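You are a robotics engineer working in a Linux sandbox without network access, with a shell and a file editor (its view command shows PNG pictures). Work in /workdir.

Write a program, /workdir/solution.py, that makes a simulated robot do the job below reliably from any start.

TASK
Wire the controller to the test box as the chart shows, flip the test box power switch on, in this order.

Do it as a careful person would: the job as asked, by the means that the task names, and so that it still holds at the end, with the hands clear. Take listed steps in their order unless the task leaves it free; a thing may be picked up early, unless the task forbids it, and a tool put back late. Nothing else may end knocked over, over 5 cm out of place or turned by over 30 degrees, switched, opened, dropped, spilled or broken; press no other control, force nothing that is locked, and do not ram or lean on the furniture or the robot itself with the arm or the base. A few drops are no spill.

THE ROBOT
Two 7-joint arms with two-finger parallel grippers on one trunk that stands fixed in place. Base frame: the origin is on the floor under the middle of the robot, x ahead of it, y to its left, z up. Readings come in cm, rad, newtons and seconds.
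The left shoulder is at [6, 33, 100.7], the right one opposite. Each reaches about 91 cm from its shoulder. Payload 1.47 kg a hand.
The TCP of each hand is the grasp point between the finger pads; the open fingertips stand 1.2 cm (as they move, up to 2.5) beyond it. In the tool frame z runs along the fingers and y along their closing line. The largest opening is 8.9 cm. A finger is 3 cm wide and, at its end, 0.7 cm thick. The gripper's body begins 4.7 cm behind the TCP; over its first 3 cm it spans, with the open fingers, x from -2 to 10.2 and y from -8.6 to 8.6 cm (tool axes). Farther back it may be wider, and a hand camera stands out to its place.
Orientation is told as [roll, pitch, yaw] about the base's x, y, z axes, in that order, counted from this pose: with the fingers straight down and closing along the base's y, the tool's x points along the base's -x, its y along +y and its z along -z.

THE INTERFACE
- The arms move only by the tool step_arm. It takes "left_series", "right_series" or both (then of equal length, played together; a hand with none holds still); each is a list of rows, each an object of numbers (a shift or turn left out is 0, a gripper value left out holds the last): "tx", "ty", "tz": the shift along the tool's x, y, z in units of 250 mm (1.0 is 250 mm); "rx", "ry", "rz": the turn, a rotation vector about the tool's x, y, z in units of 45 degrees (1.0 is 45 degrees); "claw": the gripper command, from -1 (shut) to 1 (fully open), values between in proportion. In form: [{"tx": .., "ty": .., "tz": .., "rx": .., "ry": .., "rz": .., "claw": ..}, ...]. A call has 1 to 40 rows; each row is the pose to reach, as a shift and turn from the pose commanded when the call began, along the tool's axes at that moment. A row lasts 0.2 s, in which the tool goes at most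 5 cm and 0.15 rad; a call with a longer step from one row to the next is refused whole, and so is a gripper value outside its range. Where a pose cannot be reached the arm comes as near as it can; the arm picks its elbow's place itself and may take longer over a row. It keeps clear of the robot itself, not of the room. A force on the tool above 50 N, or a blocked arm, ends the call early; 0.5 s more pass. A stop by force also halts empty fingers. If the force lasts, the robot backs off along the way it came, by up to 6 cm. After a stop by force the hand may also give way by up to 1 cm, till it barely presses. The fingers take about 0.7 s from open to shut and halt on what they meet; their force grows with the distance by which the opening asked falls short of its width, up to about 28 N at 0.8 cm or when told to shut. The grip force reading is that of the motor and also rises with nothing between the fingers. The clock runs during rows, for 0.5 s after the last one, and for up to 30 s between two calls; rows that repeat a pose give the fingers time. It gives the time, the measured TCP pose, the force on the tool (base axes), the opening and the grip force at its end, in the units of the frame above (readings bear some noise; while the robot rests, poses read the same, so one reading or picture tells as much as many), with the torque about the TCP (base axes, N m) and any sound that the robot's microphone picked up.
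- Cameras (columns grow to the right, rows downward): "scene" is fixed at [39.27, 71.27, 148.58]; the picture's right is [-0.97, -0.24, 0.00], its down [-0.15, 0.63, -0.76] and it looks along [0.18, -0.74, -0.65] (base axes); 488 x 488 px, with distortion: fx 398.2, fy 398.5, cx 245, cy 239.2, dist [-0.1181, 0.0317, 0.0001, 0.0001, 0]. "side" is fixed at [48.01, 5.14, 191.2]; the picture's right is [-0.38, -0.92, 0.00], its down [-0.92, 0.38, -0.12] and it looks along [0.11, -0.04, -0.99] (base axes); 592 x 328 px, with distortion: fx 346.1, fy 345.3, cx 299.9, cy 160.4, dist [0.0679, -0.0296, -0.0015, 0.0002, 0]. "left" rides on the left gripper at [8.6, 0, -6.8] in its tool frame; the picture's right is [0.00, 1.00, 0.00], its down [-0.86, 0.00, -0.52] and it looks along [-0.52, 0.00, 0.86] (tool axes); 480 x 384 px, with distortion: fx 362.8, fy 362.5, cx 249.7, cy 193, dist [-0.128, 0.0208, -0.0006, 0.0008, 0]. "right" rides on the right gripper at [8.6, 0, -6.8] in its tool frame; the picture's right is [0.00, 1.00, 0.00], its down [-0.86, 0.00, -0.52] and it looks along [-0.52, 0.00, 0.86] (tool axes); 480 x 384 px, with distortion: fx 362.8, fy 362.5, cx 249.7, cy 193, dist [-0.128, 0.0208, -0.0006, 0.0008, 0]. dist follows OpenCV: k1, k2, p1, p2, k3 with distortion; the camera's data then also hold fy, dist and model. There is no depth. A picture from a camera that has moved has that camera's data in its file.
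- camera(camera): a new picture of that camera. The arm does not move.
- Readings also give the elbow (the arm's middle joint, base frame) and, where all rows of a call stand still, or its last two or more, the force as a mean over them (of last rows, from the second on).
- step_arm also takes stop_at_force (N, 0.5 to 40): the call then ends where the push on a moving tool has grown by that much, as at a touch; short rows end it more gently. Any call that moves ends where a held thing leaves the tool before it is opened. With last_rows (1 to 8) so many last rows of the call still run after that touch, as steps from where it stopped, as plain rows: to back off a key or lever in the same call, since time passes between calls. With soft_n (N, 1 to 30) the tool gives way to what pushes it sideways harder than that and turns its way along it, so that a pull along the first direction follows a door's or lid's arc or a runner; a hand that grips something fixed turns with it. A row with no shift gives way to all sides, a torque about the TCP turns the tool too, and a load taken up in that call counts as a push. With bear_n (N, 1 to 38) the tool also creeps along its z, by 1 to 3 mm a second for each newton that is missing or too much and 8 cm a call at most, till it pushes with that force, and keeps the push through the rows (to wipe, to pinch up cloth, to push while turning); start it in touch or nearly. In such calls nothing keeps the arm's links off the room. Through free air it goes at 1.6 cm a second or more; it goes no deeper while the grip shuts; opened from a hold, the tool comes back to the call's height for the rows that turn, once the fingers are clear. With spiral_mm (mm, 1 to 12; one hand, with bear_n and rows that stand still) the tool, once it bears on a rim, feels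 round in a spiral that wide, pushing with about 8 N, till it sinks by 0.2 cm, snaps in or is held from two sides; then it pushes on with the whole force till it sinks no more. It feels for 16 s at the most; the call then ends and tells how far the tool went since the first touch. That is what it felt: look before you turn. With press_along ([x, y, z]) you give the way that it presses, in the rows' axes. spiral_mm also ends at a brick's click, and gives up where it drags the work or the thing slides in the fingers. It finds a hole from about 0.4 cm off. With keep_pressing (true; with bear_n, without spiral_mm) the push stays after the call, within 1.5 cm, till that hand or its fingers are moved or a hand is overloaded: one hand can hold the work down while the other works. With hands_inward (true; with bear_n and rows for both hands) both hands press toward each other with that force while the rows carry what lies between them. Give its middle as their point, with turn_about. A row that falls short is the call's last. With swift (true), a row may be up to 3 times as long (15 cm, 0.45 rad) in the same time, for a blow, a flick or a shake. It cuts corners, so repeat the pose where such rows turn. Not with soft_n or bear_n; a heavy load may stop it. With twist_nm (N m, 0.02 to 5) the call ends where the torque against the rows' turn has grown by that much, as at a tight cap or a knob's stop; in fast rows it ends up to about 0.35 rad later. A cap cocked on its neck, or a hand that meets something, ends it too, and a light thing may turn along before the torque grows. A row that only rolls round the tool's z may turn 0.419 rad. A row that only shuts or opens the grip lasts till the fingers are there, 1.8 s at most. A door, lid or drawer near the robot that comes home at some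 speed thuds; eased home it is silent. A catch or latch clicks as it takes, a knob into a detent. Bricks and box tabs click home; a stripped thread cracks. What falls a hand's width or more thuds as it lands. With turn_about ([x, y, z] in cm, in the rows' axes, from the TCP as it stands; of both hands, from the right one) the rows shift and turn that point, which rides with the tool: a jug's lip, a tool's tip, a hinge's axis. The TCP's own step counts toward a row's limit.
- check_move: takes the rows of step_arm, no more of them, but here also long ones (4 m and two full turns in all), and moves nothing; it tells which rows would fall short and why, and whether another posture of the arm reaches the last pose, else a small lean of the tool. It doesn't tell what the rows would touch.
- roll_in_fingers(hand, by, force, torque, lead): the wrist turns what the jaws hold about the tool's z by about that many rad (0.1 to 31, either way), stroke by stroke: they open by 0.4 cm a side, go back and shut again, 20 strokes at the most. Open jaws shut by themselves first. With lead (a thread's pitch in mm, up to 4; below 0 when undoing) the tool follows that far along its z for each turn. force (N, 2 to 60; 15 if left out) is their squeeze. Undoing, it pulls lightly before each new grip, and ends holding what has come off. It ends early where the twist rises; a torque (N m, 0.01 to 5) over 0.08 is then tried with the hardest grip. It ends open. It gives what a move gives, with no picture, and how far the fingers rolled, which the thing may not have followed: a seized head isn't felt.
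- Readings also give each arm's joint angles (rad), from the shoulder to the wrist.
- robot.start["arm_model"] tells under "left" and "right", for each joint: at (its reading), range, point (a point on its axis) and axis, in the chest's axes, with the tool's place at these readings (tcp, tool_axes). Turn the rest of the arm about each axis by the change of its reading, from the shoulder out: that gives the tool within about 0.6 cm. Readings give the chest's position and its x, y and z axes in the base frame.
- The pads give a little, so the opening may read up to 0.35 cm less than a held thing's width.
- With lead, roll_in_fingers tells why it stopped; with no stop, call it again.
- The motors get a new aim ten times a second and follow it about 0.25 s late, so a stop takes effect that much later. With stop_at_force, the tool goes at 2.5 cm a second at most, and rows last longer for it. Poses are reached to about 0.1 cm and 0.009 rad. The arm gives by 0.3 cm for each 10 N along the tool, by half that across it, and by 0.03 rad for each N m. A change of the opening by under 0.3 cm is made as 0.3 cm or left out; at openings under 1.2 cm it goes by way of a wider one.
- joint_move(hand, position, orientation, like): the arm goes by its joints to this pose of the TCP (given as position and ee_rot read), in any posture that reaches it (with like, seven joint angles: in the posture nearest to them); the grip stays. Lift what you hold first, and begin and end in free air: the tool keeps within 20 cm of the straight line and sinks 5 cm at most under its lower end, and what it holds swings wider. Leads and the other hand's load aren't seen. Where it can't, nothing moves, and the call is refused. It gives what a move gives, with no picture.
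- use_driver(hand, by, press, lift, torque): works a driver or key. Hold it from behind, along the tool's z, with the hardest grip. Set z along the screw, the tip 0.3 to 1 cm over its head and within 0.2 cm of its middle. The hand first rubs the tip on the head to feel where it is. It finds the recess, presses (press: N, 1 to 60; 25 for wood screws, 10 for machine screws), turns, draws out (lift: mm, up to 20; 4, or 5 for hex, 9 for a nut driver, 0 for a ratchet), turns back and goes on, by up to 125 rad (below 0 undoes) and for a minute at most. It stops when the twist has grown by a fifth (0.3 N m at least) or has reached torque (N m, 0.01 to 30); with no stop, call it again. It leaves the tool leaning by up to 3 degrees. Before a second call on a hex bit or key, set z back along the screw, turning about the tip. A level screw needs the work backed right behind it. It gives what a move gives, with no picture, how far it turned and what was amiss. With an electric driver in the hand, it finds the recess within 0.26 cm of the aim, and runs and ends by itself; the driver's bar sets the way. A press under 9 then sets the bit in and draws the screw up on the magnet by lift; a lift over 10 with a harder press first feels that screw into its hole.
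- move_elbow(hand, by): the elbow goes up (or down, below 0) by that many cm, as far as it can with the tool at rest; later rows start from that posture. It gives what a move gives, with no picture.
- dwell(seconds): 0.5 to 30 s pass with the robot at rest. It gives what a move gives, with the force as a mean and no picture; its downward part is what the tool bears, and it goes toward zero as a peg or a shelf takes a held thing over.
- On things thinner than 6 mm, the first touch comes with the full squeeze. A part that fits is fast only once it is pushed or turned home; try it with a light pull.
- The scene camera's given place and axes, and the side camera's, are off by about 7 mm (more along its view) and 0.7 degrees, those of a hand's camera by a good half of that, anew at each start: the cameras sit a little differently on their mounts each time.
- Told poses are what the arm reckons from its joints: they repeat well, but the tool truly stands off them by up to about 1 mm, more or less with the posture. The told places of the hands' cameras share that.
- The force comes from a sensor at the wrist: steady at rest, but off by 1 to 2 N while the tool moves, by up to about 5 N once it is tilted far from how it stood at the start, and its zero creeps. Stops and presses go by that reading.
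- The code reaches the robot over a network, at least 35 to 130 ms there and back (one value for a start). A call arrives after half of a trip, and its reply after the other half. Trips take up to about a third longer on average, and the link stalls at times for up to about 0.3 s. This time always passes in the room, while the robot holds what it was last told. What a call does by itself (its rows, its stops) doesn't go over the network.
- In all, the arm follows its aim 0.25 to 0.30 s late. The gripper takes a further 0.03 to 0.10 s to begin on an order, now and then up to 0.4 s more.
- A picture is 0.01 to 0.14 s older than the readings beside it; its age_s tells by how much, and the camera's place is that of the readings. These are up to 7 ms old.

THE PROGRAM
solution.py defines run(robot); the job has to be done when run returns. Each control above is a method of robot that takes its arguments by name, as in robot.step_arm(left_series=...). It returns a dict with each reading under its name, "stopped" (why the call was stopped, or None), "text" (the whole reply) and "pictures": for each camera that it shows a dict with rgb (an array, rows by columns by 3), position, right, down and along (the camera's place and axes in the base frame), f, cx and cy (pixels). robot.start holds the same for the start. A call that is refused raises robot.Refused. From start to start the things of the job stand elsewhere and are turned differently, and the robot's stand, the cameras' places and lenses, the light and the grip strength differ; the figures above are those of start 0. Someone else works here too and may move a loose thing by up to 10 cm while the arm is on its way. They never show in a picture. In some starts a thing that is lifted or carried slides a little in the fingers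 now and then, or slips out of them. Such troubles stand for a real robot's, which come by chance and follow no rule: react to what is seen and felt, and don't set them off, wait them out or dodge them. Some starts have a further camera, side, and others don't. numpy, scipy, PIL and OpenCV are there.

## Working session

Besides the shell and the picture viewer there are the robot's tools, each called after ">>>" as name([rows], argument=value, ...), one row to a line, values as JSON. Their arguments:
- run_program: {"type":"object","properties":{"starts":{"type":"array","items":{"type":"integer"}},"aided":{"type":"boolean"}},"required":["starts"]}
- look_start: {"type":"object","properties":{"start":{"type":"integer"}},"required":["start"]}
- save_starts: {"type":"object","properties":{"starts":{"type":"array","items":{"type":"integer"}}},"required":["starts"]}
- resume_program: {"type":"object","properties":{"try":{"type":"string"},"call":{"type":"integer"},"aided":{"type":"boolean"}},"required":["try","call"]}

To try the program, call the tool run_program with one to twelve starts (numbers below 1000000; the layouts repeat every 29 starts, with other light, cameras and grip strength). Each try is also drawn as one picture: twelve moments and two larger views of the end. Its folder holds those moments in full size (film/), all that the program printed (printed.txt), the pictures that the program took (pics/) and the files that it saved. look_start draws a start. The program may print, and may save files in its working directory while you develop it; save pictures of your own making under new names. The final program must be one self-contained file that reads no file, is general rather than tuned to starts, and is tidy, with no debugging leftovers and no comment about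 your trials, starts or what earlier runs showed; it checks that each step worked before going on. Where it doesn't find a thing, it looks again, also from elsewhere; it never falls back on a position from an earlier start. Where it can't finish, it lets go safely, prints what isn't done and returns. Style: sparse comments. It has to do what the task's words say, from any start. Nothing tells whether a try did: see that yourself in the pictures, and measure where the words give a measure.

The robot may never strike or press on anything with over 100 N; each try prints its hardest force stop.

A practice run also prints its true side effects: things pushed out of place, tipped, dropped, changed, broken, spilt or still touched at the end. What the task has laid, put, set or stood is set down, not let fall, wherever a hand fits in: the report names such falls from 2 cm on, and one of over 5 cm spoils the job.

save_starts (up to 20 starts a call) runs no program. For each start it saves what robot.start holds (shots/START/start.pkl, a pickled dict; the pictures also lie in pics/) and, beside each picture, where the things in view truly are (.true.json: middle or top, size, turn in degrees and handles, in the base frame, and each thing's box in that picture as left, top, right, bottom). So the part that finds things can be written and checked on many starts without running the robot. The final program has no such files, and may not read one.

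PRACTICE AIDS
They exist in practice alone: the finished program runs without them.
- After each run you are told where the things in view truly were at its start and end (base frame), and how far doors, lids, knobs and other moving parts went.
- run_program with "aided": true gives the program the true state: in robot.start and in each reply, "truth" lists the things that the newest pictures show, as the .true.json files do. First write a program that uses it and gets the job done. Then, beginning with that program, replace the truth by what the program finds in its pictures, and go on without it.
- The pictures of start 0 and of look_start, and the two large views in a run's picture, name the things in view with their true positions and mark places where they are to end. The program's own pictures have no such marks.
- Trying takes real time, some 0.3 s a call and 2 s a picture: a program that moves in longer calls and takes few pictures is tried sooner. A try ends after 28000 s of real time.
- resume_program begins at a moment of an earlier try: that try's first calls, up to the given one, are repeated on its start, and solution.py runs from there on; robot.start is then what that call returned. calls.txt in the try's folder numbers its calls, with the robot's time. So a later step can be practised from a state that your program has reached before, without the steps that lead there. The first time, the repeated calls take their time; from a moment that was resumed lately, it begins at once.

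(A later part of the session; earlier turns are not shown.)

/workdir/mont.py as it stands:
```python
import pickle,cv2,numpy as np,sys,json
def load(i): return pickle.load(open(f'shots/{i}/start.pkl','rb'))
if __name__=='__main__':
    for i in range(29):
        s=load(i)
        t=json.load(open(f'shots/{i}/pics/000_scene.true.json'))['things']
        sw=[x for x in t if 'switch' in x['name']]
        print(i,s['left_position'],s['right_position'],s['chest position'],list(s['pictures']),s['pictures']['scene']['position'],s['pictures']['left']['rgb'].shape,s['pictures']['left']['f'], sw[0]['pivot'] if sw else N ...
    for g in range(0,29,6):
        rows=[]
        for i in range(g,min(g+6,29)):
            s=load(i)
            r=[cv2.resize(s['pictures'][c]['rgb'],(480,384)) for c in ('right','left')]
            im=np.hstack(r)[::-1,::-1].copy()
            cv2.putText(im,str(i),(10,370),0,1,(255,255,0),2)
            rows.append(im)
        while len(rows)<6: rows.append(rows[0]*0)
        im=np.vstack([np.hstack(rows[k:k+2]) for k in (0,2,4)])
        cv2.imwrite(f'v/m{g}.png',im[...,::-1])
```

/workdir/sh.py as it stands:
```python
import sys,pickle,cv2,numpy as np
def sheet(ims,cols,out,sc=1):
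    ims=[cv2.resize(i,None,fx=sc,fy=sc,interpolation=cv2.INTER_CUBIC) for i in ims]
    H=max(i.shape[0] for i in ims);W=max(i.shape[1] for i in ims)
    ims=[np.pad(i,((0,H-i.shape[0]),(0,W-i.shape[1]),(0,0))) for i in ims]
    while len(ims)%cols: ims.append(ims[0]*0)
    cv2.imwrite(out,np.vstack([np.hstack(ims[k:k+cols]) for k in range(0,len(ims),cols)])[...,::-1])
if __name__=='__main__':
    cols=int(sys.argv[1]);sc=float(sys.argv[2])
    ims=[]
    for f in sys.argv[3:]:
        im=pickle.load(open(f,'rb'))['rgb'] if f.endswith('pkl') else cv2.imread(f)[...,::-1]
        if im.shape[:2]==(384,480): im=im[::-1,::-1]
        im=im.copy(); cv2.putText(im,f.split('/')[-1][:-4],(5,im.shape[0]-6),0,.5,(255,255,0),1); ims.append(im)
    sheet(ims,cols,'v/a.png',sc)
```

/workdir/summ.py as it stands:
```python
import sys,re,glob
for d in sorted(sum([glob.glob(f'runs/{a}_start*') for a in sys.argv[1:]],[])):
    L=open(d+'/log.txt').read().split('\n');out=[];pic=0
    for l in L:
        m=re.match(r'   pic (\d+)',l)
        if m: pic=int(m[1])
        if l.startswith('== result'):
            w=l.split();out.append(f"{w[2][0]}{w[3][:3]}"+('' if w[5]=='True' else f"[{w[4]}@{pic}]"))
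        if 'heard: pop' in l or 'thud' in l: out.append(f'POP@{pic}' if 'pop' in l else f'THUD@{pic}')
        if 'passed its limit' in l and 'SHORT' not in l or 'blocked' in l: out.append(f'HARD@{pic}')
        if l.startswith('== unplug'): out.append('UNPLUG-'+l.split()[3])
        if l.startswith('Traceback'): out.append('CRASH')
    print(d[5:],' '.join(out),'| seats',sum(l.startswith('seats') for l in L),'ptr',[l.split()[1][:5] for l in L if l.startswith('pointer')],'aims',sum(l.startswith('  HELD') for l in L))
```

>>> run_program(starts=[31,32,33,34,36,37,38,39,42,43,45,54], aided=true)

```text
start 31: the program ran to its end; ended at 659 s after 336 calls; force stops 0; side effects: none; picture: runs/014_start31/film.png
truly, at the start (base frame, cm): blue lead middle [39.6, -17.7, 74.3]; blue plug middle [39.4, 13.4, 74.6], turned -180.0 degrees; blue plug middle [39.8, -48.8, 74.6], turned -180.0 degrees; red lead middle [43.0, -8.9, 74.3]; red plug middle [42.6, 22.2, 74.6], turned -179.0 degrees; red plug middle [43.5, -40.0, 74.6], turned -179.0 degrees; yellow lead middle [46.3, -16.1, 74.3]; yellow plug middle [47.6, 15.0, 74.6], turned 178.0 degrees; yellow plug middle [45.0, -47.2, 74.6], turned 178.0 degrees; black lead middle [56.3, 3.8, 74.3]; black plug middle [61.4, 34.5, 74.6], turned 171.0 degrees; black plug middle [51.2, -26.9, 74.6], turned 171.0 degrees; green lead middle [58.9, -7.2, 74.3]; green plug middle [61.2, 23.8, 74.6], turned 176.0 degrees; green plug middle [56.5, -38.2, 74.6], turned 176.0 degrees; test box power switch middle [66.5, -21.0, 84.2], turned to 0.0 degrees (shut 0.0, open 90.0)
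truly, at the end (base frame, cm): blue lead middle [44.1, -12.8, 76.0]; blue plug middle [59.8, -3.4, 78.5], turned 90.0 degrees; blue plug middle [59.8, -25.0, 78.5], turned -90.0 degrees; red lead middle [47.6, -7.6, 76.1]; red plug middle [59.8, 13.4, 78.5], turned 90.0 degrees; red plug middle [59.8, -29.2, 78.5], turned -90.0 degrees; yellow lead middle [45.4, -7.9, 75.6]; yellow plug middle [59.8, 5.0, 78.5], turned 90.0 degrees; yellow plug middle [59.8, -16.6, 78.5], turned -90.0 degrees; black lead middle [48.5, -11.4, 75.6]; black plug middle [59.8, 9.2, 78.5], turned 90.0 degrees; black plug middle [59.8, -33.4, 78.5], turned -90.0 degrees; green lead middle [48.0, -7.7, 76.0]; green plug middle [59.8, 0.8, 78.5], turned 90.0 degrees; green plug middle [59.8, -20.8, 78.5], turned -90.0 degrees; test box power switch middle [66.5, -21.0, 84.2], turned to 90.0 degrees (shut 0.0, open 90.0)
truly, parts that move: test box power switch turns from 0 (shut) to 90 (open) degrees: 0 at the start, 0 to 90 on the way, 90 at the end

start 32: the program ran to its end; ended at 541 s after 260 calls; force stops 0; side effects: none; picture: runs/014_start32/film.png
truly, at the start (base frame, cm): blue lead middle [34.3, -7.4, 74.3]; blue plug middle [34.8, 23.7, 74.6], turned 179.0 degrees; blue plug middle [33.7, -38.5, 74.6], turned 179.0 degrees; red lead middle [40.2, 0.9, 74.4]; red plug middle [36.0, 31.7, 74.6], turned -173.0 degrees; red plug middle [44.2, -29.8, 74.7], turned 178.0 degrees; yellow lead middle [43.8, -11.8, 74.4]; yellow plug middle [43.1, 18.6, 74.6], turned 176.0 degrees; yellow plug middle [41.1, -42.1, 74.6], turned -180.0 degrees; black lead middle [45.7, -9.3, 74.3]; black plug middle [46.3, 21.8, 74.6], turned 178.0 degrees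; black plug middle [44.5, -40.4, 74.6], turned 177.0 degrees; green lead middle [51.2, -11.9, 74.3]; green plug middle [50.3, 19.2, 74.6], turned -178.0 degrees; green plug middle [52.1, -42.9, 74.6], turned -178.0 degrees; test box power switch middle [61.5, -21.0, 84.2], turned to 0.0 degrees (shut 0.0, open 90.0)
truly, at the end (base frame, cm): blue lead middle [39.2, -13.2, 75.8]; blue plug middle [54.8, -3.4, 78.5], turned 90.0 degrees; blue plug middle [54.8, -25.0, 78.5], turned -90.0 degrees; red lead middle [42.9, -7.4, 75.8]; red plug middle [54.8, 13.4, 78.5], turned 90.0 degrees; red plug middle [54.8, -29.2, 78.5], turned -90.0 degrees; yellow lead middle [44.1, -12.4, 76.3]; yellow plug middle [54.8, 5.0, 78.5], turned 86.0 degrees; yellow plug middle [54.8, -16.6, 78.5], turned -90.0 degrees; black lead middle [43.4, -11.1, 75.6]; black plug middle [54.8, 9.2, 78.5], turned 90.0 degrees; black plug middle [54.8, -33.4, 78.5], turned -90.0 degrees; green lead middle [41.4, -10.0, 76.0]; green plug middle [54.8, 0.8, 78.5], turned 90.0 degrees; green plug middle [54.8, -20.8, 78.5], turned -90.0 degrees; test box power switch middle [61.5, -21.0, 84.2], turned to 90.0 degrees (shut 0.0, open 90.0)
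truly, parts that move: test box power switch turns from 0 (shut) to 90 (open) degrees: 0 at the start, 0 to 90 on the way, 90 at the end

start 33: the program ran to its end; ended at 551 s after 285 calls; force stops 0; side effects: none; picture: runs/014_start33/film.png
truly, at the start (base frame, cm): blue lead middle [52.2, -13.3, 74.4]; blue plug middle [46.2, 17.0, 74.7], turned -173.0 degrees; blue plug middle [56.3, -43.7, 74.6], turned -171.0 degrees; red lead middle [47.3, -10.0, 74.5]; red plug middle [50.2, 19.7, 74.7], turned 177.0 degrees; red plug middle [44.4, -39.9, 74.6], turned 176.0 degrees; yellow lead middle [48.8, 0.3, 74.4]; yellow plug middle [50.8, 31.2, 74.7], turned 174.0 degrees; yellow plug middle [47.0, -30.5, 74.7], turned 179.0 degrees; black lead middle [53.1, 9.2, 74.3]; black plug middle [48.4, 39.9, 74.6], turned -172.0 degrees; black plug middle [57.8, -21.5, 74.6], turned -171.0 degrees; green lead middle [59.9, -1.4, 74.3]; green plug middle [61.5, 29.7, 74.6], turned 177.0 degrees; green plug middle [58.3, -32.4, 74.6], turned 177.0 degrees; test box power switch middle [71.5, -11.0, 84.2], turned to 0.0 degrees (shut 0.0, open 90.0)
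truly, at the end (base frame, cm): blue lead middle [49.7, -4.3, 75.5]; blue plug middle [64.8, 6.6, 78.5], turned 90.0 degrees; blue plug middle [64.8, -15.0, 78.5], turned -90.0 degrees; red lead middle [53.0, 2.4, 76.3]; red plug middle [64.8, 23.4, 78.5], turned 90.0 degrees; yellow lead middle [50.4, 2.3, 76.1]; yellow plug middle [64.8, 15.0, 78.5], turned -90.0 degrees; yellow plug middle [64.8, -6.6, 78.5], turned 90.0 degrees; black lead middle [53.6, -0.7, 75.8]; black plug middle [64.8, 19.2, 78.5], turned 90.0 degrees; black plug middle [64.8, -23.4, 78.5], turned -90.0 degrees; green lead middle [58.6, -1.3, 75.7]; green plug middle [64.8, 10.8, 78.5], turned 90.0 degrees; green plug middle [64.8, -10.8, 78.5], turned -90.0 degrees; test box power switch middle [71.5, -11.0, 84.2], turned to 90.0 degrees (shut 0.0, open 90.0)
truly, parts that move: test box power switch turns from 0 (shut) to 90 (open) degrees: 0 at the start, 0 to 90 on the way, 90 at the end

start 34: the program ran to its end; ended at 501 s after 243 calls; force stops 0; side effects: none; picture: runs/014_start34/film.png
truly, at the start (base frame, cm): blue lead middle [40.0, -6.6, 74.3]; blue plug middle [40.6, 24.5, 74.6], turned 179.0 degrees; blue plug middle [39.5, -37.7, 74.6], turned 179.0 degrees; red lead middle [48.7, -15.8, 74.3]; red plug middle [45.7, 15.1, 74.6], turned -176.0 degrees; red plug middle [51.6, -46.8, 74.6], turned -175.0 degrees; yellow lead middle [54.2, 3.5, 74.3]; yellow plug middle [59.8, 34.1, 74.6], turned 169.0 degrees; yellow plug middle [48.2, -27.0, 74.7], turned 169.0 degrees; black lead middle [47.7, -5.9, 74.3]; black plug middle [49.1, 24.0, 74.6], turned 178.0 degrees; black plug middle [44.4, -35.2, 74.6], turned -167.0 degrees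; green lead middle [57.1, -12.0, 74.3]; green plug middle [55.0, 19.0, 74.6], turned -171.0 degrees; green plug middle [58.2, -43.1, 74.6], turned -178.0 degrees; test box power switch middle [66.5, -16.0, 84.2], turned to 0.0 degrees (shut 0.0, open 90.0)
truly, at the end (base frame, cm): blue lead middle [46.3, -3.7, 76.1]; blue plug middle [59.8, 1.6, 78.5], turned 90.0 degrees; blue plug middle [59.7, -20.0, 78.5], turned -90.0 degrees; red lead middle [48.1, -3.2, 75.8]; red plug middle [59.8, 18.4, 78.5], turned 90.0 degrees; red plug middle [59.8, -24.2, 78.5], turned -90.0 degrees; yellow lead middle [53.5, 2.5, 75.7]; yellow plug middle [59.8, 10.0, 78.5], turned 90.0 degrees; yellow plug middle [59.8, -11.6, 78.5], turned 90.0 degrees; black lead middle [48.2, -6.3, 75.9]; black plug middle [59.8, 14.2, 78.5], turned 90.0 degrees; black plug middle [59.8, -28.4, 78.5], turned -90.0 degrees; green lead middle [54.1, -3.0, 75.8]; green plug middle [59.8, 5.8, 78.5], turned 90.0 degrees; green plug middle [59.8, -15.8, 78.5], turned -90.0 degrees; test box power switch middle [66.5, -16.0, 84.2], turned to 90.0 degrees (shut 0.0, open 90.0)
truly, parts that move: test box power switch turns from 0 (shut) to 90 (open) degrees: 0 at the start, 0 to 90 on the way, 90 at the end

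start 36: the program ran to its end; ended at 537 s after 260 calls; force stops 0; side effects: none; picture: runs/014_start36/film.png
truly, at the start (base frame, cm): blue lead middle [43.3, -6.3, 74.3]; blue plug middle [43.4, 24.8, 74.6], turned 180.0 degrees; blue plug middle [43.2, -37.4, 74.6], turned 180.0 degrees; red lead middle [47.6, -9.0, 74.3]; red plug middle [47.7, 22.0, 74.6], turned 180.0 degrees; red plug middle [47.5, -40.1, 74.6], turned 180.0 degrees; yellow lead middle [51.6, -8.7, 74.3]; yellow plug middle [51.0, 22.4, 74.6], turned -179.0 degrees; yellow plug middle [52.3, -39.8, 74.6], turned -179.0 degrees; black lead middle [56.0, -7.4, 74.3]; black plug middle [55.9, 23.7, 74.6], turned -180.0 degrees; black plug middle [56.2, -38.5, 74.6], turned -180.0 degrees; green lead middle [60.8, 2.1, 74.3]; green plug middle [61.4, 33.2, 74.6], turned 179.0 degrees; green plug middle [60.1, -29.0, 74.6], turned 179.0 degrees; test box power switch middle [71.5, -16.0, 84.2], turned to 0.0 degrees (shut 0.0, open 90.0)
truly, at the end (base frame, cm): blue lead middle [49.1, -8.6, 76.0]; blue plug middle [64.8, 1.6, 78.5], turned 90.0 degrees; blue plug middle [64.8, -20.0, 78.5], turned -90.0 degrees; red lead middle [53.8, -4.9, 76.2]; red plug middle [64.8, 18.4, 78.5], turned 90.0 degrees; red plug middle [64.8, -24.2, 78.5], turned -90.0 degrees; yellow lead middle [50.2, -3.3, 75.6]; yellow plug middle [64.8, 10.0, 78.5], turned 90.0 degrees; yellow plug middle [64.8, -11.6, 78.5], turned -90.0 degrees; black lead middle [53.1, -8.1, 75.6]; black plug middle [64.8, 14.2, 78.5], turned 90.0 degrees; black plug middle [64.8, -28.4, 78.5], turned -90.0 degrees; green lead middle [52.3, -3.8, 75.6]; green plug middle [64.8, 5.8, 78.5], turned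 90.0 degrees; green plug middle [64.8, -15.8, 78.5], turned -90.0 degrees; test box power switch middle [71.5, -16.0, 84.2], turned to 90.0 degrees (shut 0.0, open 90.0)
truly, parts that move: test box power switch turns from 0 (shut) to 90 (open) degrees: 0 at the start, 0 to 90 on the way, 90 at the end

start 37: the program ran to its end; ended at 983 s after 473 calls; force stops 0; side effects: none; picture: runs/014_start37/film.png
truly, at the start (base frame, cm): blue lead middle [47.6, -14.5, 74.3]; blue plug middle [46.1, 16.6, 74.6], turned -177.0 degrees; blue plug middle [49.1, -45.6, 74.6], turned -177.0 degrees; red lead middle [60.9, -15.4, 74.3]; red plug middle [58.2, 15.1, 74.6], turned -169.0 degrees; red plug middle [63.9, -46.0, 74.6], turned -172.0 degrees; yellow lead middle [54.7, -12.5, 74.3]; yellow plug middle [52.7, 18.6, 74.6], turned -176.0 degrees; yellow plug middle [56.8, -43.5, 74.6], turned -176.0 degrees; black lead middle [58.2, -3.0, 74.3]; black plug middle [54.5, 27.7, 74.6], turned -172.0 degrees; black plug middle [63.4, -33.3, 74.7], turned -164.0 degrees; green lead middle [62.7, 1.7, 74.3]; green plug middle [66.3, 32.5, 74.6], turned 172.0 degrees; green plug middle [59.0, -29.0, 74.7], turned 173.0 degrees; test box power switch middle [71.5, -16.0, 84.2], turned to 0.0 degrees (shut 0.0, open 90.0)
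truly, at the end (base frame, cm): blue lead middle [49.2, -7.9, 75.6]; blue plug middle [64.8, 1.6, 78.5], turned 90.0 degrees; blue plug middle [64.8, -20.0, 78.5], turned -90.0 degrees; red lead middle [55.3, -4.4, 75.9]; red plug middle [64.8, 18.4, 78.5], turned 90.0 degrees; red plug middle [64.8, -24.2, 78.5], turned -90.0 degrees; yellow lead middle [56.1, -7.4, 76.1]; yellow plug middle [64.8, 10.0, 78.5], turned 47.0 degrees; yellow plug middle [64.8, -11.6, 78.5], turned -90.0 degrees; black lead middle [54.8, -6.9, 75.7]; black plug middle [64.8, 14.2, 78.5], turned 90.0 degrees; black plug middle [64.8, -28.4, 78.5], turned -91.0 degrees; green lead middle [57.7, -4.4, 75.8]; green plug middle [64.8, 5.8, 78.5], turned 90.0 degrees; green plug middle [64.8, -15.8, 78.5], turned -89.0 degrees; test box power switch middle [71.5, -16.0, 84.2], turned to 90.0 degrees (shut 0.0, open 90.0)
truly, parts that move: test box power switch turns from 0 (shut) to 90 (open) degrees: 0 at the start, 0 to 90 on the way, 90 at the end

start 38: the program ran to its end; ended at 503 s after 247 calls; force stops 0; side effects: none; picture: runs/014_start38/film.png
truly, at the start (base frame, cm): blue lead middle [51.6, -7.4, 74.3]; blue plug middle [49.5, 23.4, 74.6], turned -174.0 degrees; blue plug middle [54.6, -38.1, 74.6], turned -176.0 degrees; red lead middle [53.0, 2.2, 74.3]; red plug middle [53.8, 33.2, 74.6], turned 178.0 degrees; red plug middle [52.4, -28.8, 74.6], turned -179.0 degrees; yellow lead middle [61.2, 14.9, 74.4]; yellow plug middle [56.9, 45.4, 74.6], turned 177.0 degrees; yellow plug middle [67.3, -15.5, 74.7], turned -169.0 degrees; black lead middle [58.4, 9.9, 74.3]; black plug middle [61.6, 40.3, 74.6], turned -171.0 degrees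; black plug middle [55.5, -20.9, 74.6], turned 175.0 degrees; green lead middle [65.7, -3.2, 74.3]; green plug middle [63.1, 27.8, 74.6], turned -175.0 degrees; green plug middle [68.2, -34.2, 74.6], turned -175.0 degrees; test box power switch middle [76.5, -6.0, 84.2], turned to 0.0 degrees (shut 0.0, open 90.0)
truly, at the end (base frame, cm): blue lead middle [54.2, 1.1, 75.9]; blue plug middle [69.8, 11.6, 78.5], turned 90.0 degrees; blue plug middle [69.8, -10.0, 78.5], turned -90.0 degrees; red lead middle [58.2, 6.1, 75.7]; red plug middle [69.8, 28.4, 78.5], turned 90.0 degrees; red plug middle [69.8, -14.2, 78.5], turned -90.0 degrees; yellow lead middle [61.7, 9.2, 76.1]; yellow plug middle [69.8, 20.0, 78.5], turned 90.0 degrees; yellow plug middle [69.8, -1.6, 78.5], turned -90.0 degrees; black lead middle [58.0, 3.6, 75.8]; black plug middle [69.8, 24.2, 78.5], turned 90.0 degrees; black plug middle [69.8, -18.4, 78.5], turned -90.0 degrees; green lead middle [58.2, 2.7, 76.0]; green plug middle [69.8, 15.8, 78.5], turned 90.0 degrees; green plug middle [69.8, -5.8, 78.5], turned -90.0 degrees; test box power switch middle [76.5, -6.0, 84.2], turned to 90.0 degrees (shut 0.0, open 90.0)
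truly, parts that move: test box power switch turns from 0 (shut) to 90 (open) degrees: 0 at the start, 0 to 90 on the way, 90 at the end

start 39: the program ran to its end; ended at 528 s after 261 calls; force stops 0; side effects: none; picture: runs/014_start39/film.png
truly, at the start (base frame, cm): blue lead middle [45.1, 8.6, 74.3]; blue plug middle [45.9, 39.7, 74.6], turned 178.0 degrees; blue plug middle [44.3, -22.5, 74.6], turned 178.0 degrees; red lead middle [49.1, -4.2, 74.3]; red plug middle [48.6, 26.9, 74.6], turned -179.0 degrees; red plug middle [49.6, -35.3, 74.6], turned -179.0 degrees; yellow lead middle [63.7, 11.2, 74.3]; yellow plug middle [63.3, 42.4, 74.6], turned -180.0 degrees; yellow plug middle [63.7, -19.9, 74.6], turned -180.0 degrees; black lead middle [58.5, 6.1, 74.3]; black plug middle [59.9, 37.1, 74.6], turned 177.0 degrees; black plug middle [57.1, -25.0, 74.6], turned 177.0 degrees; green lead middle [61.0, -11.2, 74.3]; green plug middle [60.0, 19.8, 74.7], turned -173.0 degrees; green plug middle [59.6, -42.2, 74.6], turned 177.0 degrees; test box power switch middle [71.5, -11.0, 84.2], turned to 0.0 degrees (shut 0.0, open 90.0)
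truly, at the end (base frame, cm): blue lead middle [49.7, -0.9, 75.7]; blue plug middle [64.8, 6.6, 78.5], turned 90.0 degrees; blue plug middle [64.8, -15.0, 78.5], turned -90.0 degrees; red lead middle [52.8, 2.2, 75.9]; red plug middle [64.8, 23.4, 78.5], turned 90.0 degrees; red plug middle [64.8, -19.2, 78.5], turned -90.0 degrees; yellow lead middle [55.7, 2.0, 75.8]; yellow plug middle [64.8, 15.0, 78.5], turned 90.0 degrees; yellow plug middle [64.8, -6.6, 78.5], turned -90.0 degrees; black lead middle [54.5, 0.0, 75.6]; black plug middle [64.8, 19.2, 78.5], turned 90.0 degrees; black plug middle [64.8, -23.4, 78.5], turned -90.0 degrees; green lead middle [58.5, -3.0, 75.7]; green plug middle [64.8, 10.8, 78.5], turned 90.0 degrees; green plug middle [64.8, -10.8, 78.5], turned -90.0 degrees; test box power switch middle [71.5, -11.0, 84.2], turned to 90.0 degrees (shut 0.0, open 90.0)
truly, parts that move: test box power switch turns from 0 (shut) to 90 (open) degrees: 0 at the start, 0 to 90 on the way, 90 at the end

start 42: the program ran to its end; ended at 616 s after 301 calls; force stops 0; side effects: none; picture: runs/014_start42/film.png
truly, at the start (base frame, cm): blue lead middle [39.9, 0.8, 74.3]; blue plug middle [39.0, 31.9, 74.6], turned -178.0 degrees; blue plug middle [40.8, -30.3, 74.6], turned -178.0 degrees; red lead middle [51.7, 16.5, 74.4]; red plug middle [47.6, 47.3, 74.6], turned -170.0 degrees; red plug middle [58.1, -13.8, 74.6], turned -167.0 degrees; yellow lead middle [43.3, 12.0, 74.3]; yellow plug middle [39.9, 42.9, 74.6], turned -174.0 degrees; yellow plug middle [46.8, -18.9, 74.6], turned -174.0 degrees; black lead middle [47.7, 10.6, 74.3]; black plug middle [43.4, 41.4, 74.6], turned -172.0 degrees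; black plug middle [52.1, -20.2, 74.6], turned -172.0 degrees; green lead middle [54.4, 5.2, 74.5]; green plug middle [52.4, 34.7, 74.6], turned -160.0 degrees; green plug middle [55.6, -24.2, 74.6], turned -156.0 degrees; test box power switch middle [66.5, -6.0, 84.2], turned to 0.0 degrees (shut 0.0, open 90.0)
truly, at the end (base frame, cm): blue lead middle [44.2, 2.2, 76.0]; blue plug middle [59.8, 11.6, 78.5], turned 90.0 degrees; blue plug middle [59.8, -10.0, 78.5], turned -90.0 degrees; red lead middle [47.9, 6.8, 76.0]; red plug middle [59.7, 28.4, 78.5], turned -113.0 degrees; red plug middle [59.8, -14.2, 78.5], turned -90.0 degrees; yellow lead middle [44.4, 10.2, 75.6]; yellow plug middle [59.8, 20.0, 78.5], turned 90.0 degrees; black lead middle [48.5, 4.1, 75.7]; black plug middle [59.8, 24.2, 78.5], turned 90.0 degrees; black plug middle [59.8, -18.4, 78.5], turned -90.0 degrees; green lead middle [46.2, 0.9, 76.0]; green plug middle [59.8, 15.8, 78.5], turned 90.0 degrees; green plug middle [59.8, -5.8, 78.5], turned -90.0 degrees; test box power switch middle [66.5, -6.0, 84.2], turned to 90.0 degrees (shut 0.0, open 90.0)
truly, parts that move: test box power switch turns from 0 (shut) to 90 (open) degrees: 0 at the start, 0 to 90 on the way, 90 at the end

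start 43: the program ran to its end; ended at 537 s after 263 calls; force stops 0; side effects: none; picture: runs/014_start43/film.png
truly, at the start (base frame, cm): blue lead middle [43.8, 1.7, 74.3]; blue plug middle [43.5, 32.8, 74.6], turned -180.0 degrees; blue plug middle [44.0, -29.4, 74.6], turned -180.0 degrees; red lead middle [48.3, -0.6, 74.3]; red plug middle [47.2, 30.2, 74.6], turned -179.0 degrees; red plug middle [48.7, -31.3, 74.6], turned -178.0 degrees; yellow lead middle [50.5, 9.6, 74.3]; yellow plug middle [53.5, 40.3, 74.6], turned 174.0 degrees; yellow plug middle [46.9, -20.9, 74.6], turned -179.0 degrees; black lead middle [53.9, -5.2, 74.3]; black plug middle [54.8, 25.8, 74.6], turned 178.0 degrees; black plug middle [53.0, -36.3, 74.6], turned 178.0 degrees; green lead middle [63.3, -6.9, 74.3]; green plug middle [63.4, 24.2, 74.6], turned 180.0 degrees; green plug middle [63.1, -38.0, 74.6], turned 180.0 degrees; test box power switch middle [71.5, -11.0, 84.2], turned to 0.0 degrees (shut 0.0, open 90.0)
truly, at the end (base frame, cm): blue lead middle [49.2, -2.7, 75.9]; blue plug middle [64.8, 6.6, 78.5], turned 90.0 degrees; blue plug middle [64.8, -15.0, 78.5], turned -90.0 degrees; red lead middle [53.2, 2.4, 76.2]; red plug middle [64.8, 23.4, 78.5], turned 90.0 degrees; red plug middle [64.8, -19.2, 78.5], turned -90.0 degrees; yellow lead middle [49.3, 3.5, 75.7]; yellow plug middle [64.8, 15.0, 78.5], turned 90.0 degrees; yellow plug middle [64.8, -6.6, 78.5], turned -90.0 degrees; black lead middle [53.4, -0.7, 76.0]; black plug middle [64.8, 19.2, 78.5], turned 90.0 degrees; black plug middle [64.8, -23.4, 78.5], turned -90.0 degrees; green lead middle [57.9, 1.0, 75.8]; green plug middle [64.8, 10.8, 78.5], turned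 89.0 degrees; green plug middle [64.8, -10.8, 78.5], turned -90.0 degrees; test box power switch middle [71.5, -11.0, 84.2], turned to 90.0 degrees (shut 0.0, open 90.0)
truly, parts that move: test box power switch turns from 0 (shut) to 90 (open) degrees: 0 at the start, 0 to 90 on the way, 90 at the end

start 45: the program ran to its end; ended at 523 s after 244 calls; force stops 0; side effects: none; picture: runs/014_start45/film.png
truly, at the start (base frame, cm): blue lead middle [57.8, -6.3, 74.5]; blue plug middle [57.3, 23.8, 74.6], turned 173.0 degrees; blue plug middle [58.3, -36.3, 74.6], turned 176.0 degrees; red lead middle [52.4, -2.6, 74.3]; red plug middle [53.0, 28.5, 74.6], turned 179.0 degrees; red plug middle [51.7, -33.7, 74.6], turned 179.0 degrees; yellow lead middle [56.1, 4.0, 74.3]; yellow plug middle [56.6, 35.1, 74.6], turned 179.0 degrees; yellow plug middle [55.7, -27.1, 74.6], turned 179.0 degrees; black lead middle [58.9, 1.6, 74.8]; black plug middle [59.2, 30.9, 74.6], turned 16.0 degrees; black plug middle [60.4, -27.4, 74.6], turned -19.0 degrees; green lead middle [65.4, 9.6, 74.3]; green plug middle [62.4, 40.5, 74.6], turned -175.0 degrees; green plug middle [68.4, -21.4, 74.6], turned -175.0 degrees; test box power switch middle [76.5, -6.0, 84.2], turned to 0.0 degrees (shut 0.0, open 90.0)
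truly, at the end (base frame, cm): blue lead middle [58.0, 0.1, 75.9]; blue plug middle [69.8, 11.6, 78.5], turned 90.0 degrees; blue plug middle [69.8, -10.0, 78.5], turned -90.0 degrees; red lead middle [57.7, 6.6, 76.0]; red plug middle [69.8, 28.4, 78.5], turned 90.0 degrees; red plug middle [69.8, -14.2, 78.5], turned -90.0 degrees; yellow lead middle [56.6, 6.0, 75.8]; yellow plug middle [69.8, 20.0, 78.5], turned 90.0 degrees; yellow plug middle [69.8, -1.6, 78.5], turned -90.0 degrees; black lead middle [58.0, 3.2, 75.9]; black plug middle [69.8, 24.2, 78.5], turned 78.0 degrees; black plug middle [69.8, -18.4, 78.5], turned 84.0 degrees; green lead middle [59.0, 1.0, 76.1]; green plug middle [69.8, 15.8, 78.5], turned 90.0 degrees; green plug middle [69.8, -5.8, 78.5], turned -90.0 degrees; test box power switch middle [76.5, -6.0, 84.2], turned to 90.0 degrees (shut 0.0, open 90.0)
truly, parts that move: test box power switch turns from 0 (shut) to 90 (open) degrees: 0 at the start, 0 to 90 on the way, 90 at the end

start 54: the program ran to its end; ended at 527 s after 268 calls; force stops 0; side effects: none; picture: runs/014_start54/film.png
truly, at the start (base frame, cm): blue lead middle [49.5, 14.3, 74.3]; blue plug middle [49.4, 45.4, 74.6], turned -180.0 degrees; blue plug middle [49.7, -16.8, 74.6], turned -180.0 degrees; red lead middle [65.1, -0.3, 74.3]; red plug middle [61.2, 30.2, 74.7], turned -159.0 degrees; red plug middle [64.2, -31.3, 74.6], turned 177.0 degrees; yellow lead middle [55.2, 19.8, 74.3]; yellow plug middle [52.6, 50.8, 74.6], turned -175.0 degrees; yellow plug middle [57.8, -11.2, 74.6], turned -175.0 degrees; black lead middle [67.9, 19.0, 74.3]; black plug middle [68.2, 50.1, 74.6], turned 179.0 degrees; black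 plug middle [67.5, -12.1, 74.6], turned 179.0 degrees; green lead middle [63.6, 10.6, 74.3]; green plug middle [64.8, 41.7, 74.6], turned 178.0 degrees; green plug middle [62.4, -20.4, 74.6], turned 178.0 degrees; test box power switch middle [76.5, -1.0, 84.2], turned to 0.0 degrees (shut 0.0, open 90.0)
truly, at the end (base frame, cm): blue lead middle [54.2, 7.1, 75.8]; blue plug middle [69.8, 16.6, 78.5], turned 90.0 degrees; blue plug middle [69.8, -5.0, 78.5], turned -90.0 degrees; red lead middle [59.9, 12.5, 75.8]; red plug middle [69.8, 33.4, 78.5], turned 90.0 degrees; red plug middle [69.8, -9.2, 78.5], turned -90.0 degrees; yellow lead middle [54.3, 14.9, 75.8]; yellow plug middle [69.8, 25.0, 78.5], turned 90.0 degrees; yellow plug middle [69.8, 3.4, 78.5], turned -90.0 degrees; black lead middle [59.2, 9.6, 75.7]; black plug middle [69.8, 29.2, 78.5], turned 90.0 degrees; black plug middle [69.8, -13.4, 78.5], turned -90.0 degrees; green lead middle [61.0, 9.5, 75.9]; green plug middle [69.8, 20.8, 78.5], turned 90.0 degrees; green plug middle [69.8, -0.8, 78.5], turned -90.0 degrees; test box power switch middle [76.5, -1.0, 84.2], turned to 90.0 degrees (shut 0.0, open 90.0)
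truly, parts that move: test box power switch turns from 0 (shut) to 90 (open) degrees: 0 at the start, 0 to 90 on the way, 90 at the end
```

```bash
cd /workdir; python3 summ.py 014 | sed 's/shift-/s-/g; s/014_start//'; grep -h ^seats runs/014_start{33,42}/log.txt; grep -h ^BOX runs/014*/log.txt | sed 's/.*err \(\[[^]]*\]\).*/\1/' | tr -d '[]' | awk '{for(i=1;i<=3;i++){a=$i<0?-$i:$i; if(a>m[i])m[i]=a}} END{print "max box err",m[1],m[2],m[3]}'
```

```text
31 lgre[s-pinch@18] rbla[s-plug@22] lblu rgre[s-pinch@31] lyel ryel lbla rblu lred rred lgre rgre rbla[plug@78] rbla[plug@82] rbla[s-pinch@86] rbla | seats 2 ptr ['44.33', '-44.0'] aims 11
32 lgre[s-pinch@18] rgre[s-pinch@22] lblu ryel lyel rgre lbla rred lred rblu lgre rbla | seats 2 ptr ['45.16', '-44.8'] aims 10
33 lgre[s-pinch@18] rbla lblu rgre lgre rblu lred ryel[s-pinch@52] lyel[s-pinch@56] rred lbla ryel lyel | seats 2 ptr ['45.16', '-45.2'] aims 10
34 lgre[s-pinch@18] rgre lblu rblu lyel ryel lgre rred lred rbla lbla | seats 2 ptr ['45.33', '-44.3'] aims 10
36 lblu rgre[s-pinch@23] lgre[s-pinch@27] rgre lyel ryel lbla rblu lred rbla lgre rred | seats 2 ptr ['45.55', '-45.2'] aims 10
37 lgre[s-pinch@18] rgre[s-plug@22] lred rbla[s-pinch@31] lblu ryel lyel rblu lbla rred[s-pinch@60] lgre rgre rred rbla[plug@88] rbla[plug@98] rbla[plug@111] rbla[plug@124] rbla[s-drag@128] rbla | seats 2 ptr ['44.44', '-46.0'] aims 22
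38 lgre ryel[s-pinch@23] lblu ryel lyel rgre lbla rblu lred rred rbla | seats 2 ptr ['45.27', '-44.2'] aims 10
39 lgre[s-pinch@18] ryel[s-pinch@22] lgre rgre lblu rblu lyel ryel lbla rbla lred rred | seats 2 ptr ['44.81', '-45.0'] aims 10
42 lgre rgre[s-pinch@23] lyel rred[s-pinch@32] lblu ryel lbla rblu lred rbla UNPLUG-blue POP@63 rred[None@64] rred rgre rblu | seats 2 ptr ['44.72', '-44.7'] aims 11
43 lgre[s-pinch@18] rgre[s-pinch@22] lblu ryel lyel rblu lbla rred lred rbla lgre rgre | seats 2 ptr ['46.0', '-43.7'] aims 10
45 lgre rgre[s-pinch@23] lblu rblu lyel ryel lbla rbla lred rred rgre | seats 2 ptr ['46.0', '-45.2'] aims 10
54 lred rbla[s-pinch@23] lblu ryel lgre rblu lyel rgre[s-pinch@53] lbla rred rgre rbla | seats 2 ptr ['44.61', '-45.0'] aims 10
seats left [0.99 0.  ] [ 0.9 -0.1] [0.85 0.1 ] [0.96 0.1 ] [0.96 0.  ]
seats right [0.95 0.  ] [ 0.97 -0.2 ] [0.89 0.1 ] [0.94 0.1 ] [0.88 0.1 ]
seats left [0.97 0.  ] [ 0.88 -0.1 ] [0.85 0.1 ] [0.92 0.1 ] [0.94 0.  ]
seats right [0.97 0.  ] [ 0.98 -0.1 ] [0.93 0.1 ] [0.96 0.1 ] [0.9 0.1]
max box err 0.13 0.17 0.35
```

```bash
cd /workdir && grep ^BOX runs/014_start{31,37}/log.txt | cut -c15-130; awk '/pic 7[5-9] |pic 8[0-2] /{f=1} f{print} /pic 83 /{exit}' runs/014_start31/log.txt | grep -E "HELD|AIM|SHORT|result|^grip|pic .* plug_in" | cut -c1-150; echo; awk '/pic 80 /{f=1} f{print} /pic 99 /{exit}' runs/014_start37/log.txt | grep -E "HELD|AIM|SHORT|result|^grip|stopped in row 3" | cut -c1-170 | head -22; python3 sh.py 4 0.75 runs/014_start31/x_0{76,77,81}_*.pkl runs/014_start31/x_075*.pkl runs/014_start37/x_0{81,82,83,84}_*.pkl
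```

```text
31/log.txt:BOX left [61.06  4.91 78.44] 0.11 err [ 0.06 -0.09 -0.06] mount [-0.09 -0.13  0.89] [ 0.2   0.23 -0.01] [
31/log.txt:BOX right [ 60.87 -25.    78.39] -0.11 err [-0.13 -0.   -0.11] mount [ 0.44  0.01 -0.13] [ 0.1  -0.22 -0.
37/log.txt:BOX left [65.91 10.11 78.15] 0.21 err [-0.09  0.11 -0.35] mount [-0.07  0.02 -0.49] [-0.48  0.58  0.33] [
37/log.txt:BOX right [ 65.97 -20.06  78.46] -0.09 err [-0.03 -0.06 -0.04] mount [-0.08 -0.15 -0.09] [-0.24 -0.15  0.
grip plug [ 49.16 -33.5   76.69] [-113.    2.    0.] 2.3 1.2
   SHORT [-0.13  0.13  0.04] [-4.07  0.11 -0.97] None
== result right black plug False
grip plug [ 50.75 -39.37  76.69] [-89.5   2.    0. ] 2.3 2.4
   SHORT [-0.04 -0.24  0.05] [-5.39  0.   -0.4 ] None
== result right black plug False

  AIM tip [-0.47  0.08 -0.02] true centre [-3.4  0.1  0. ] (-91.0, 93)
  AIM tip [0.16 0.14 0.  ] true centre [-2.8  0.2  0. ] (-90.0, 93)
  HELD black 0.94 was [-3.86 -0.03  2.49] 5.5 seen [-3.86  0.05  2.52] 5.6 err [ 0.24 -0.02 -0.09] tilt -0.1 93
  AIM tip [-0.48  0.03  0.04] true centre [-3.4  0.   0.1] (-91.0, 94)
  AIM tip [-0.48  0.03  0.04] true centre [-3.4  0.   0.1] (-91.0, 94)
  HELD black 0.91 was [-3.86  0.05  2.52] 5.6 seen [-3.89  0.05  2.51] 4.9 err [ 0.24 -0.03 -0.14] tilt 0.6 93
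   SHORT [-3.33  0.2   1.14] [-0.08  0.61 -0.29] None
  AIM tip [-3.81  0.18  1.18] true centre [-6.8  0.2  1.2] (-90.0, 93)
  AIM tip [0.17 0.28 1.18] true centre [-2.8  0.2  1.3] (-90.0, 92)
== result right black plug False
grip plug [ 49.99 -28.66  76.75] [-57.27   2.     0.  ] 2.3 1.2
  HELD black 0.86 was [-3.59  0.    2.3 ] 2.1 seen [-3.73 -0.02  2.46] 5.2 err [ 0.17  0.01 -0.13] tilt -2.9 90
  AIM tip [-0.52  0.06  0.09] true centre [-3.4  0.1  0.2] (-90.0, 93)
  AIM tip [-0.53  0.06  0.09] true centre [-3.4  0.1  0.2] (-90.0, 93)
  HELD black 0.87 was [-3.73 -0.02  2.46] 5.2 seen [-3.73  0.01  2.39] 3.4 err [ 0.19  0.   -0.16] tilt 1.8 93
  AIM tip [-0.5   0.12 -0.03] true centre [-3.4  0.2  0.1] (-91.0, 91)
  AIM tip [-0.51  0.13 -0.03] true centre [-3.4  0.2  0.1] (-91.0, 91)
   SHORT [ 0.47  0.22 -0.95] [-0.2  -0.17 -0.11] None
== result right black plug False
```

View /workdir/v/a.png

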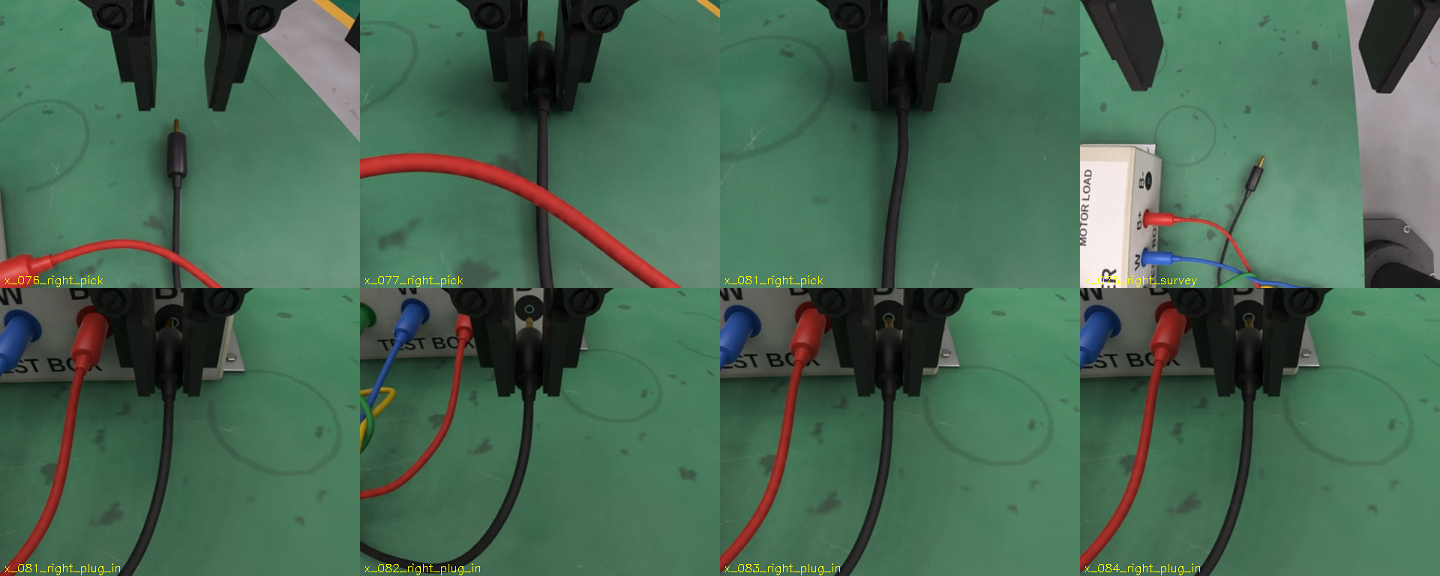

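```bash
cd /workdir && awk '/pic 80 /{f=1} f{print} /pic 86 /{exit}' runs/014_start37/log.txt | grep -v -E "HELD|AIM|pic" | cut -c1-230; python3 - <<'EOF'
from mont import load
import numpy as np
s=load(8)
m=s['arm_model']['right']
J=m['joints'] if isinstance(m,dict) and 'joints' in m else m
print([j['range'] for j in J] if isinstance(J,list) else list(m))
EOF
cat kin.py | head -40; sed -n 1,3p runs/014_start37/calls.txt
```

```text
      r 527.4 [ 62.03 -28.27  80.57] [-0.2  5.5 -0.3] [0.3, 0.3, -0.6] 1.27 right hand out of reach, approached as far as the arm can: row 2, 3 (row 2: joint 3, 7 at its end (1 is at the
      r 529.7 [ 58.54 -28.29  80.61] [-0.2  5.5 -0.3] [0.4, 0.1, -0.5] 1.27
      r 532.4 [ 56.86 -28.45  82.55] [-0.2  5.5 -0.3] [0.4, 0.3, -0.6] 1.27
      r 535.5 [ 61.39 -28.41  80.62] [-0.6  5.7 -0.7] [0.5, 0.3, -0.8] 1.27
      r 548.2 [ 61.39 -28.41  80.62] [-0.6  5.7 -0.7] [0.4, 0.1, -0.5] 1.27 right hand out of reach, approached as far as the arm can: row 1, 2, 3 (row 1: joint 3, 7 at its end (1 is at 
      r 550.6 [ 57.88 -28.34  80.68] [-0.2  5.5 -0.3] [0.4, -0.1, -0.6] 1.27
      r 552.4 [ 56.83 -28.46  82.61] [-0.2  5.5 -0.3] [0.6, 0.1, -0.7] 1.27
      r 554.8 [ 58.04 -28.3   81.76] [-0.2  5.5 -0.3] [0.7, 0.2, -0.6] 1.27 right hand out of reach, approached as far as the arm can: row 3 (row 3: joint 3, 7 at its end (1 is at the sh
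   SHORT [-3.33  0.2   1.14] [-0.08  0.61 -0.29] None
['at', 'range', 'point', 'axis', 'slides', 'tcp', 'tool_axes']
from mont import *
from lib0 import ori,Rot
from scipy.optimize import least_squares
M=load(0)['arm_model']
def fk(h,q):
    m=M[h];p=np.array(m['tcp']);R=np.array(m['tool_axes']).T
    for i in range(6,-1,-1):
        Q=Rot.from_rotvec(np.array(m['axis'][i])*(q[i]-m['at'][i])).as_matrix()
        p=Q@(p-m['point'][i])+m['point'][i];R=Q@R
    return p+[0,0,100.7],R
def ik(h,p,R,q0=None):
    m=M[h];q0=np.array(m['at']) if q0 is None else q0
    rg=np.array(m['range'])
    def f(q):
        a,B=fk(h,q);return np.r_[a-p,30*Rot.from_matrix(B@R.T).as_rotvec(),0.02*(q-q0)]
    r=least_squares(f,np.clip(q0,rg[:,0]+1e-3,rg[:,1]-1e-3),bounds=(rg[:,0],rg[:,1]))
    return r.x,np.linalg.norm(r.fun[:6])
if __name__=='__main__':
    np.set_printoptions(precision=2,suppress=True)
    for y in (3.4,-.8,-5):
      for lean in (0,5,10):
        for h in ('left','right'):
            q,e=ik(h,np.array([69.3,y,80.6]),ori(0,lean));print(y,lean,h,q,round(e,2))
    for pv in ((76.5,-1),(76.5,-6),(71.5,-11)):
      az=np.arctan2(pv[1]+33,pv[0]-6)
      for t in (0,10,15,20):
        T=Rot.from_rotvec(np.radians(t)*np.array([np.sin(az),-np.cos(az),0])).as_matrix()
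        print(pv,t,[(yaw,round(ik('right',np.array([*pv,86.3]),T@ori(yaw))[1],1)) for yaw in (45,30,20,10,-45)],ik('right',np.array([*pv,86.3]),T@ori(0))[0])
1 3.1 s step_arm
2 6.5 s step_arm
3 9.7 s step_arm
```

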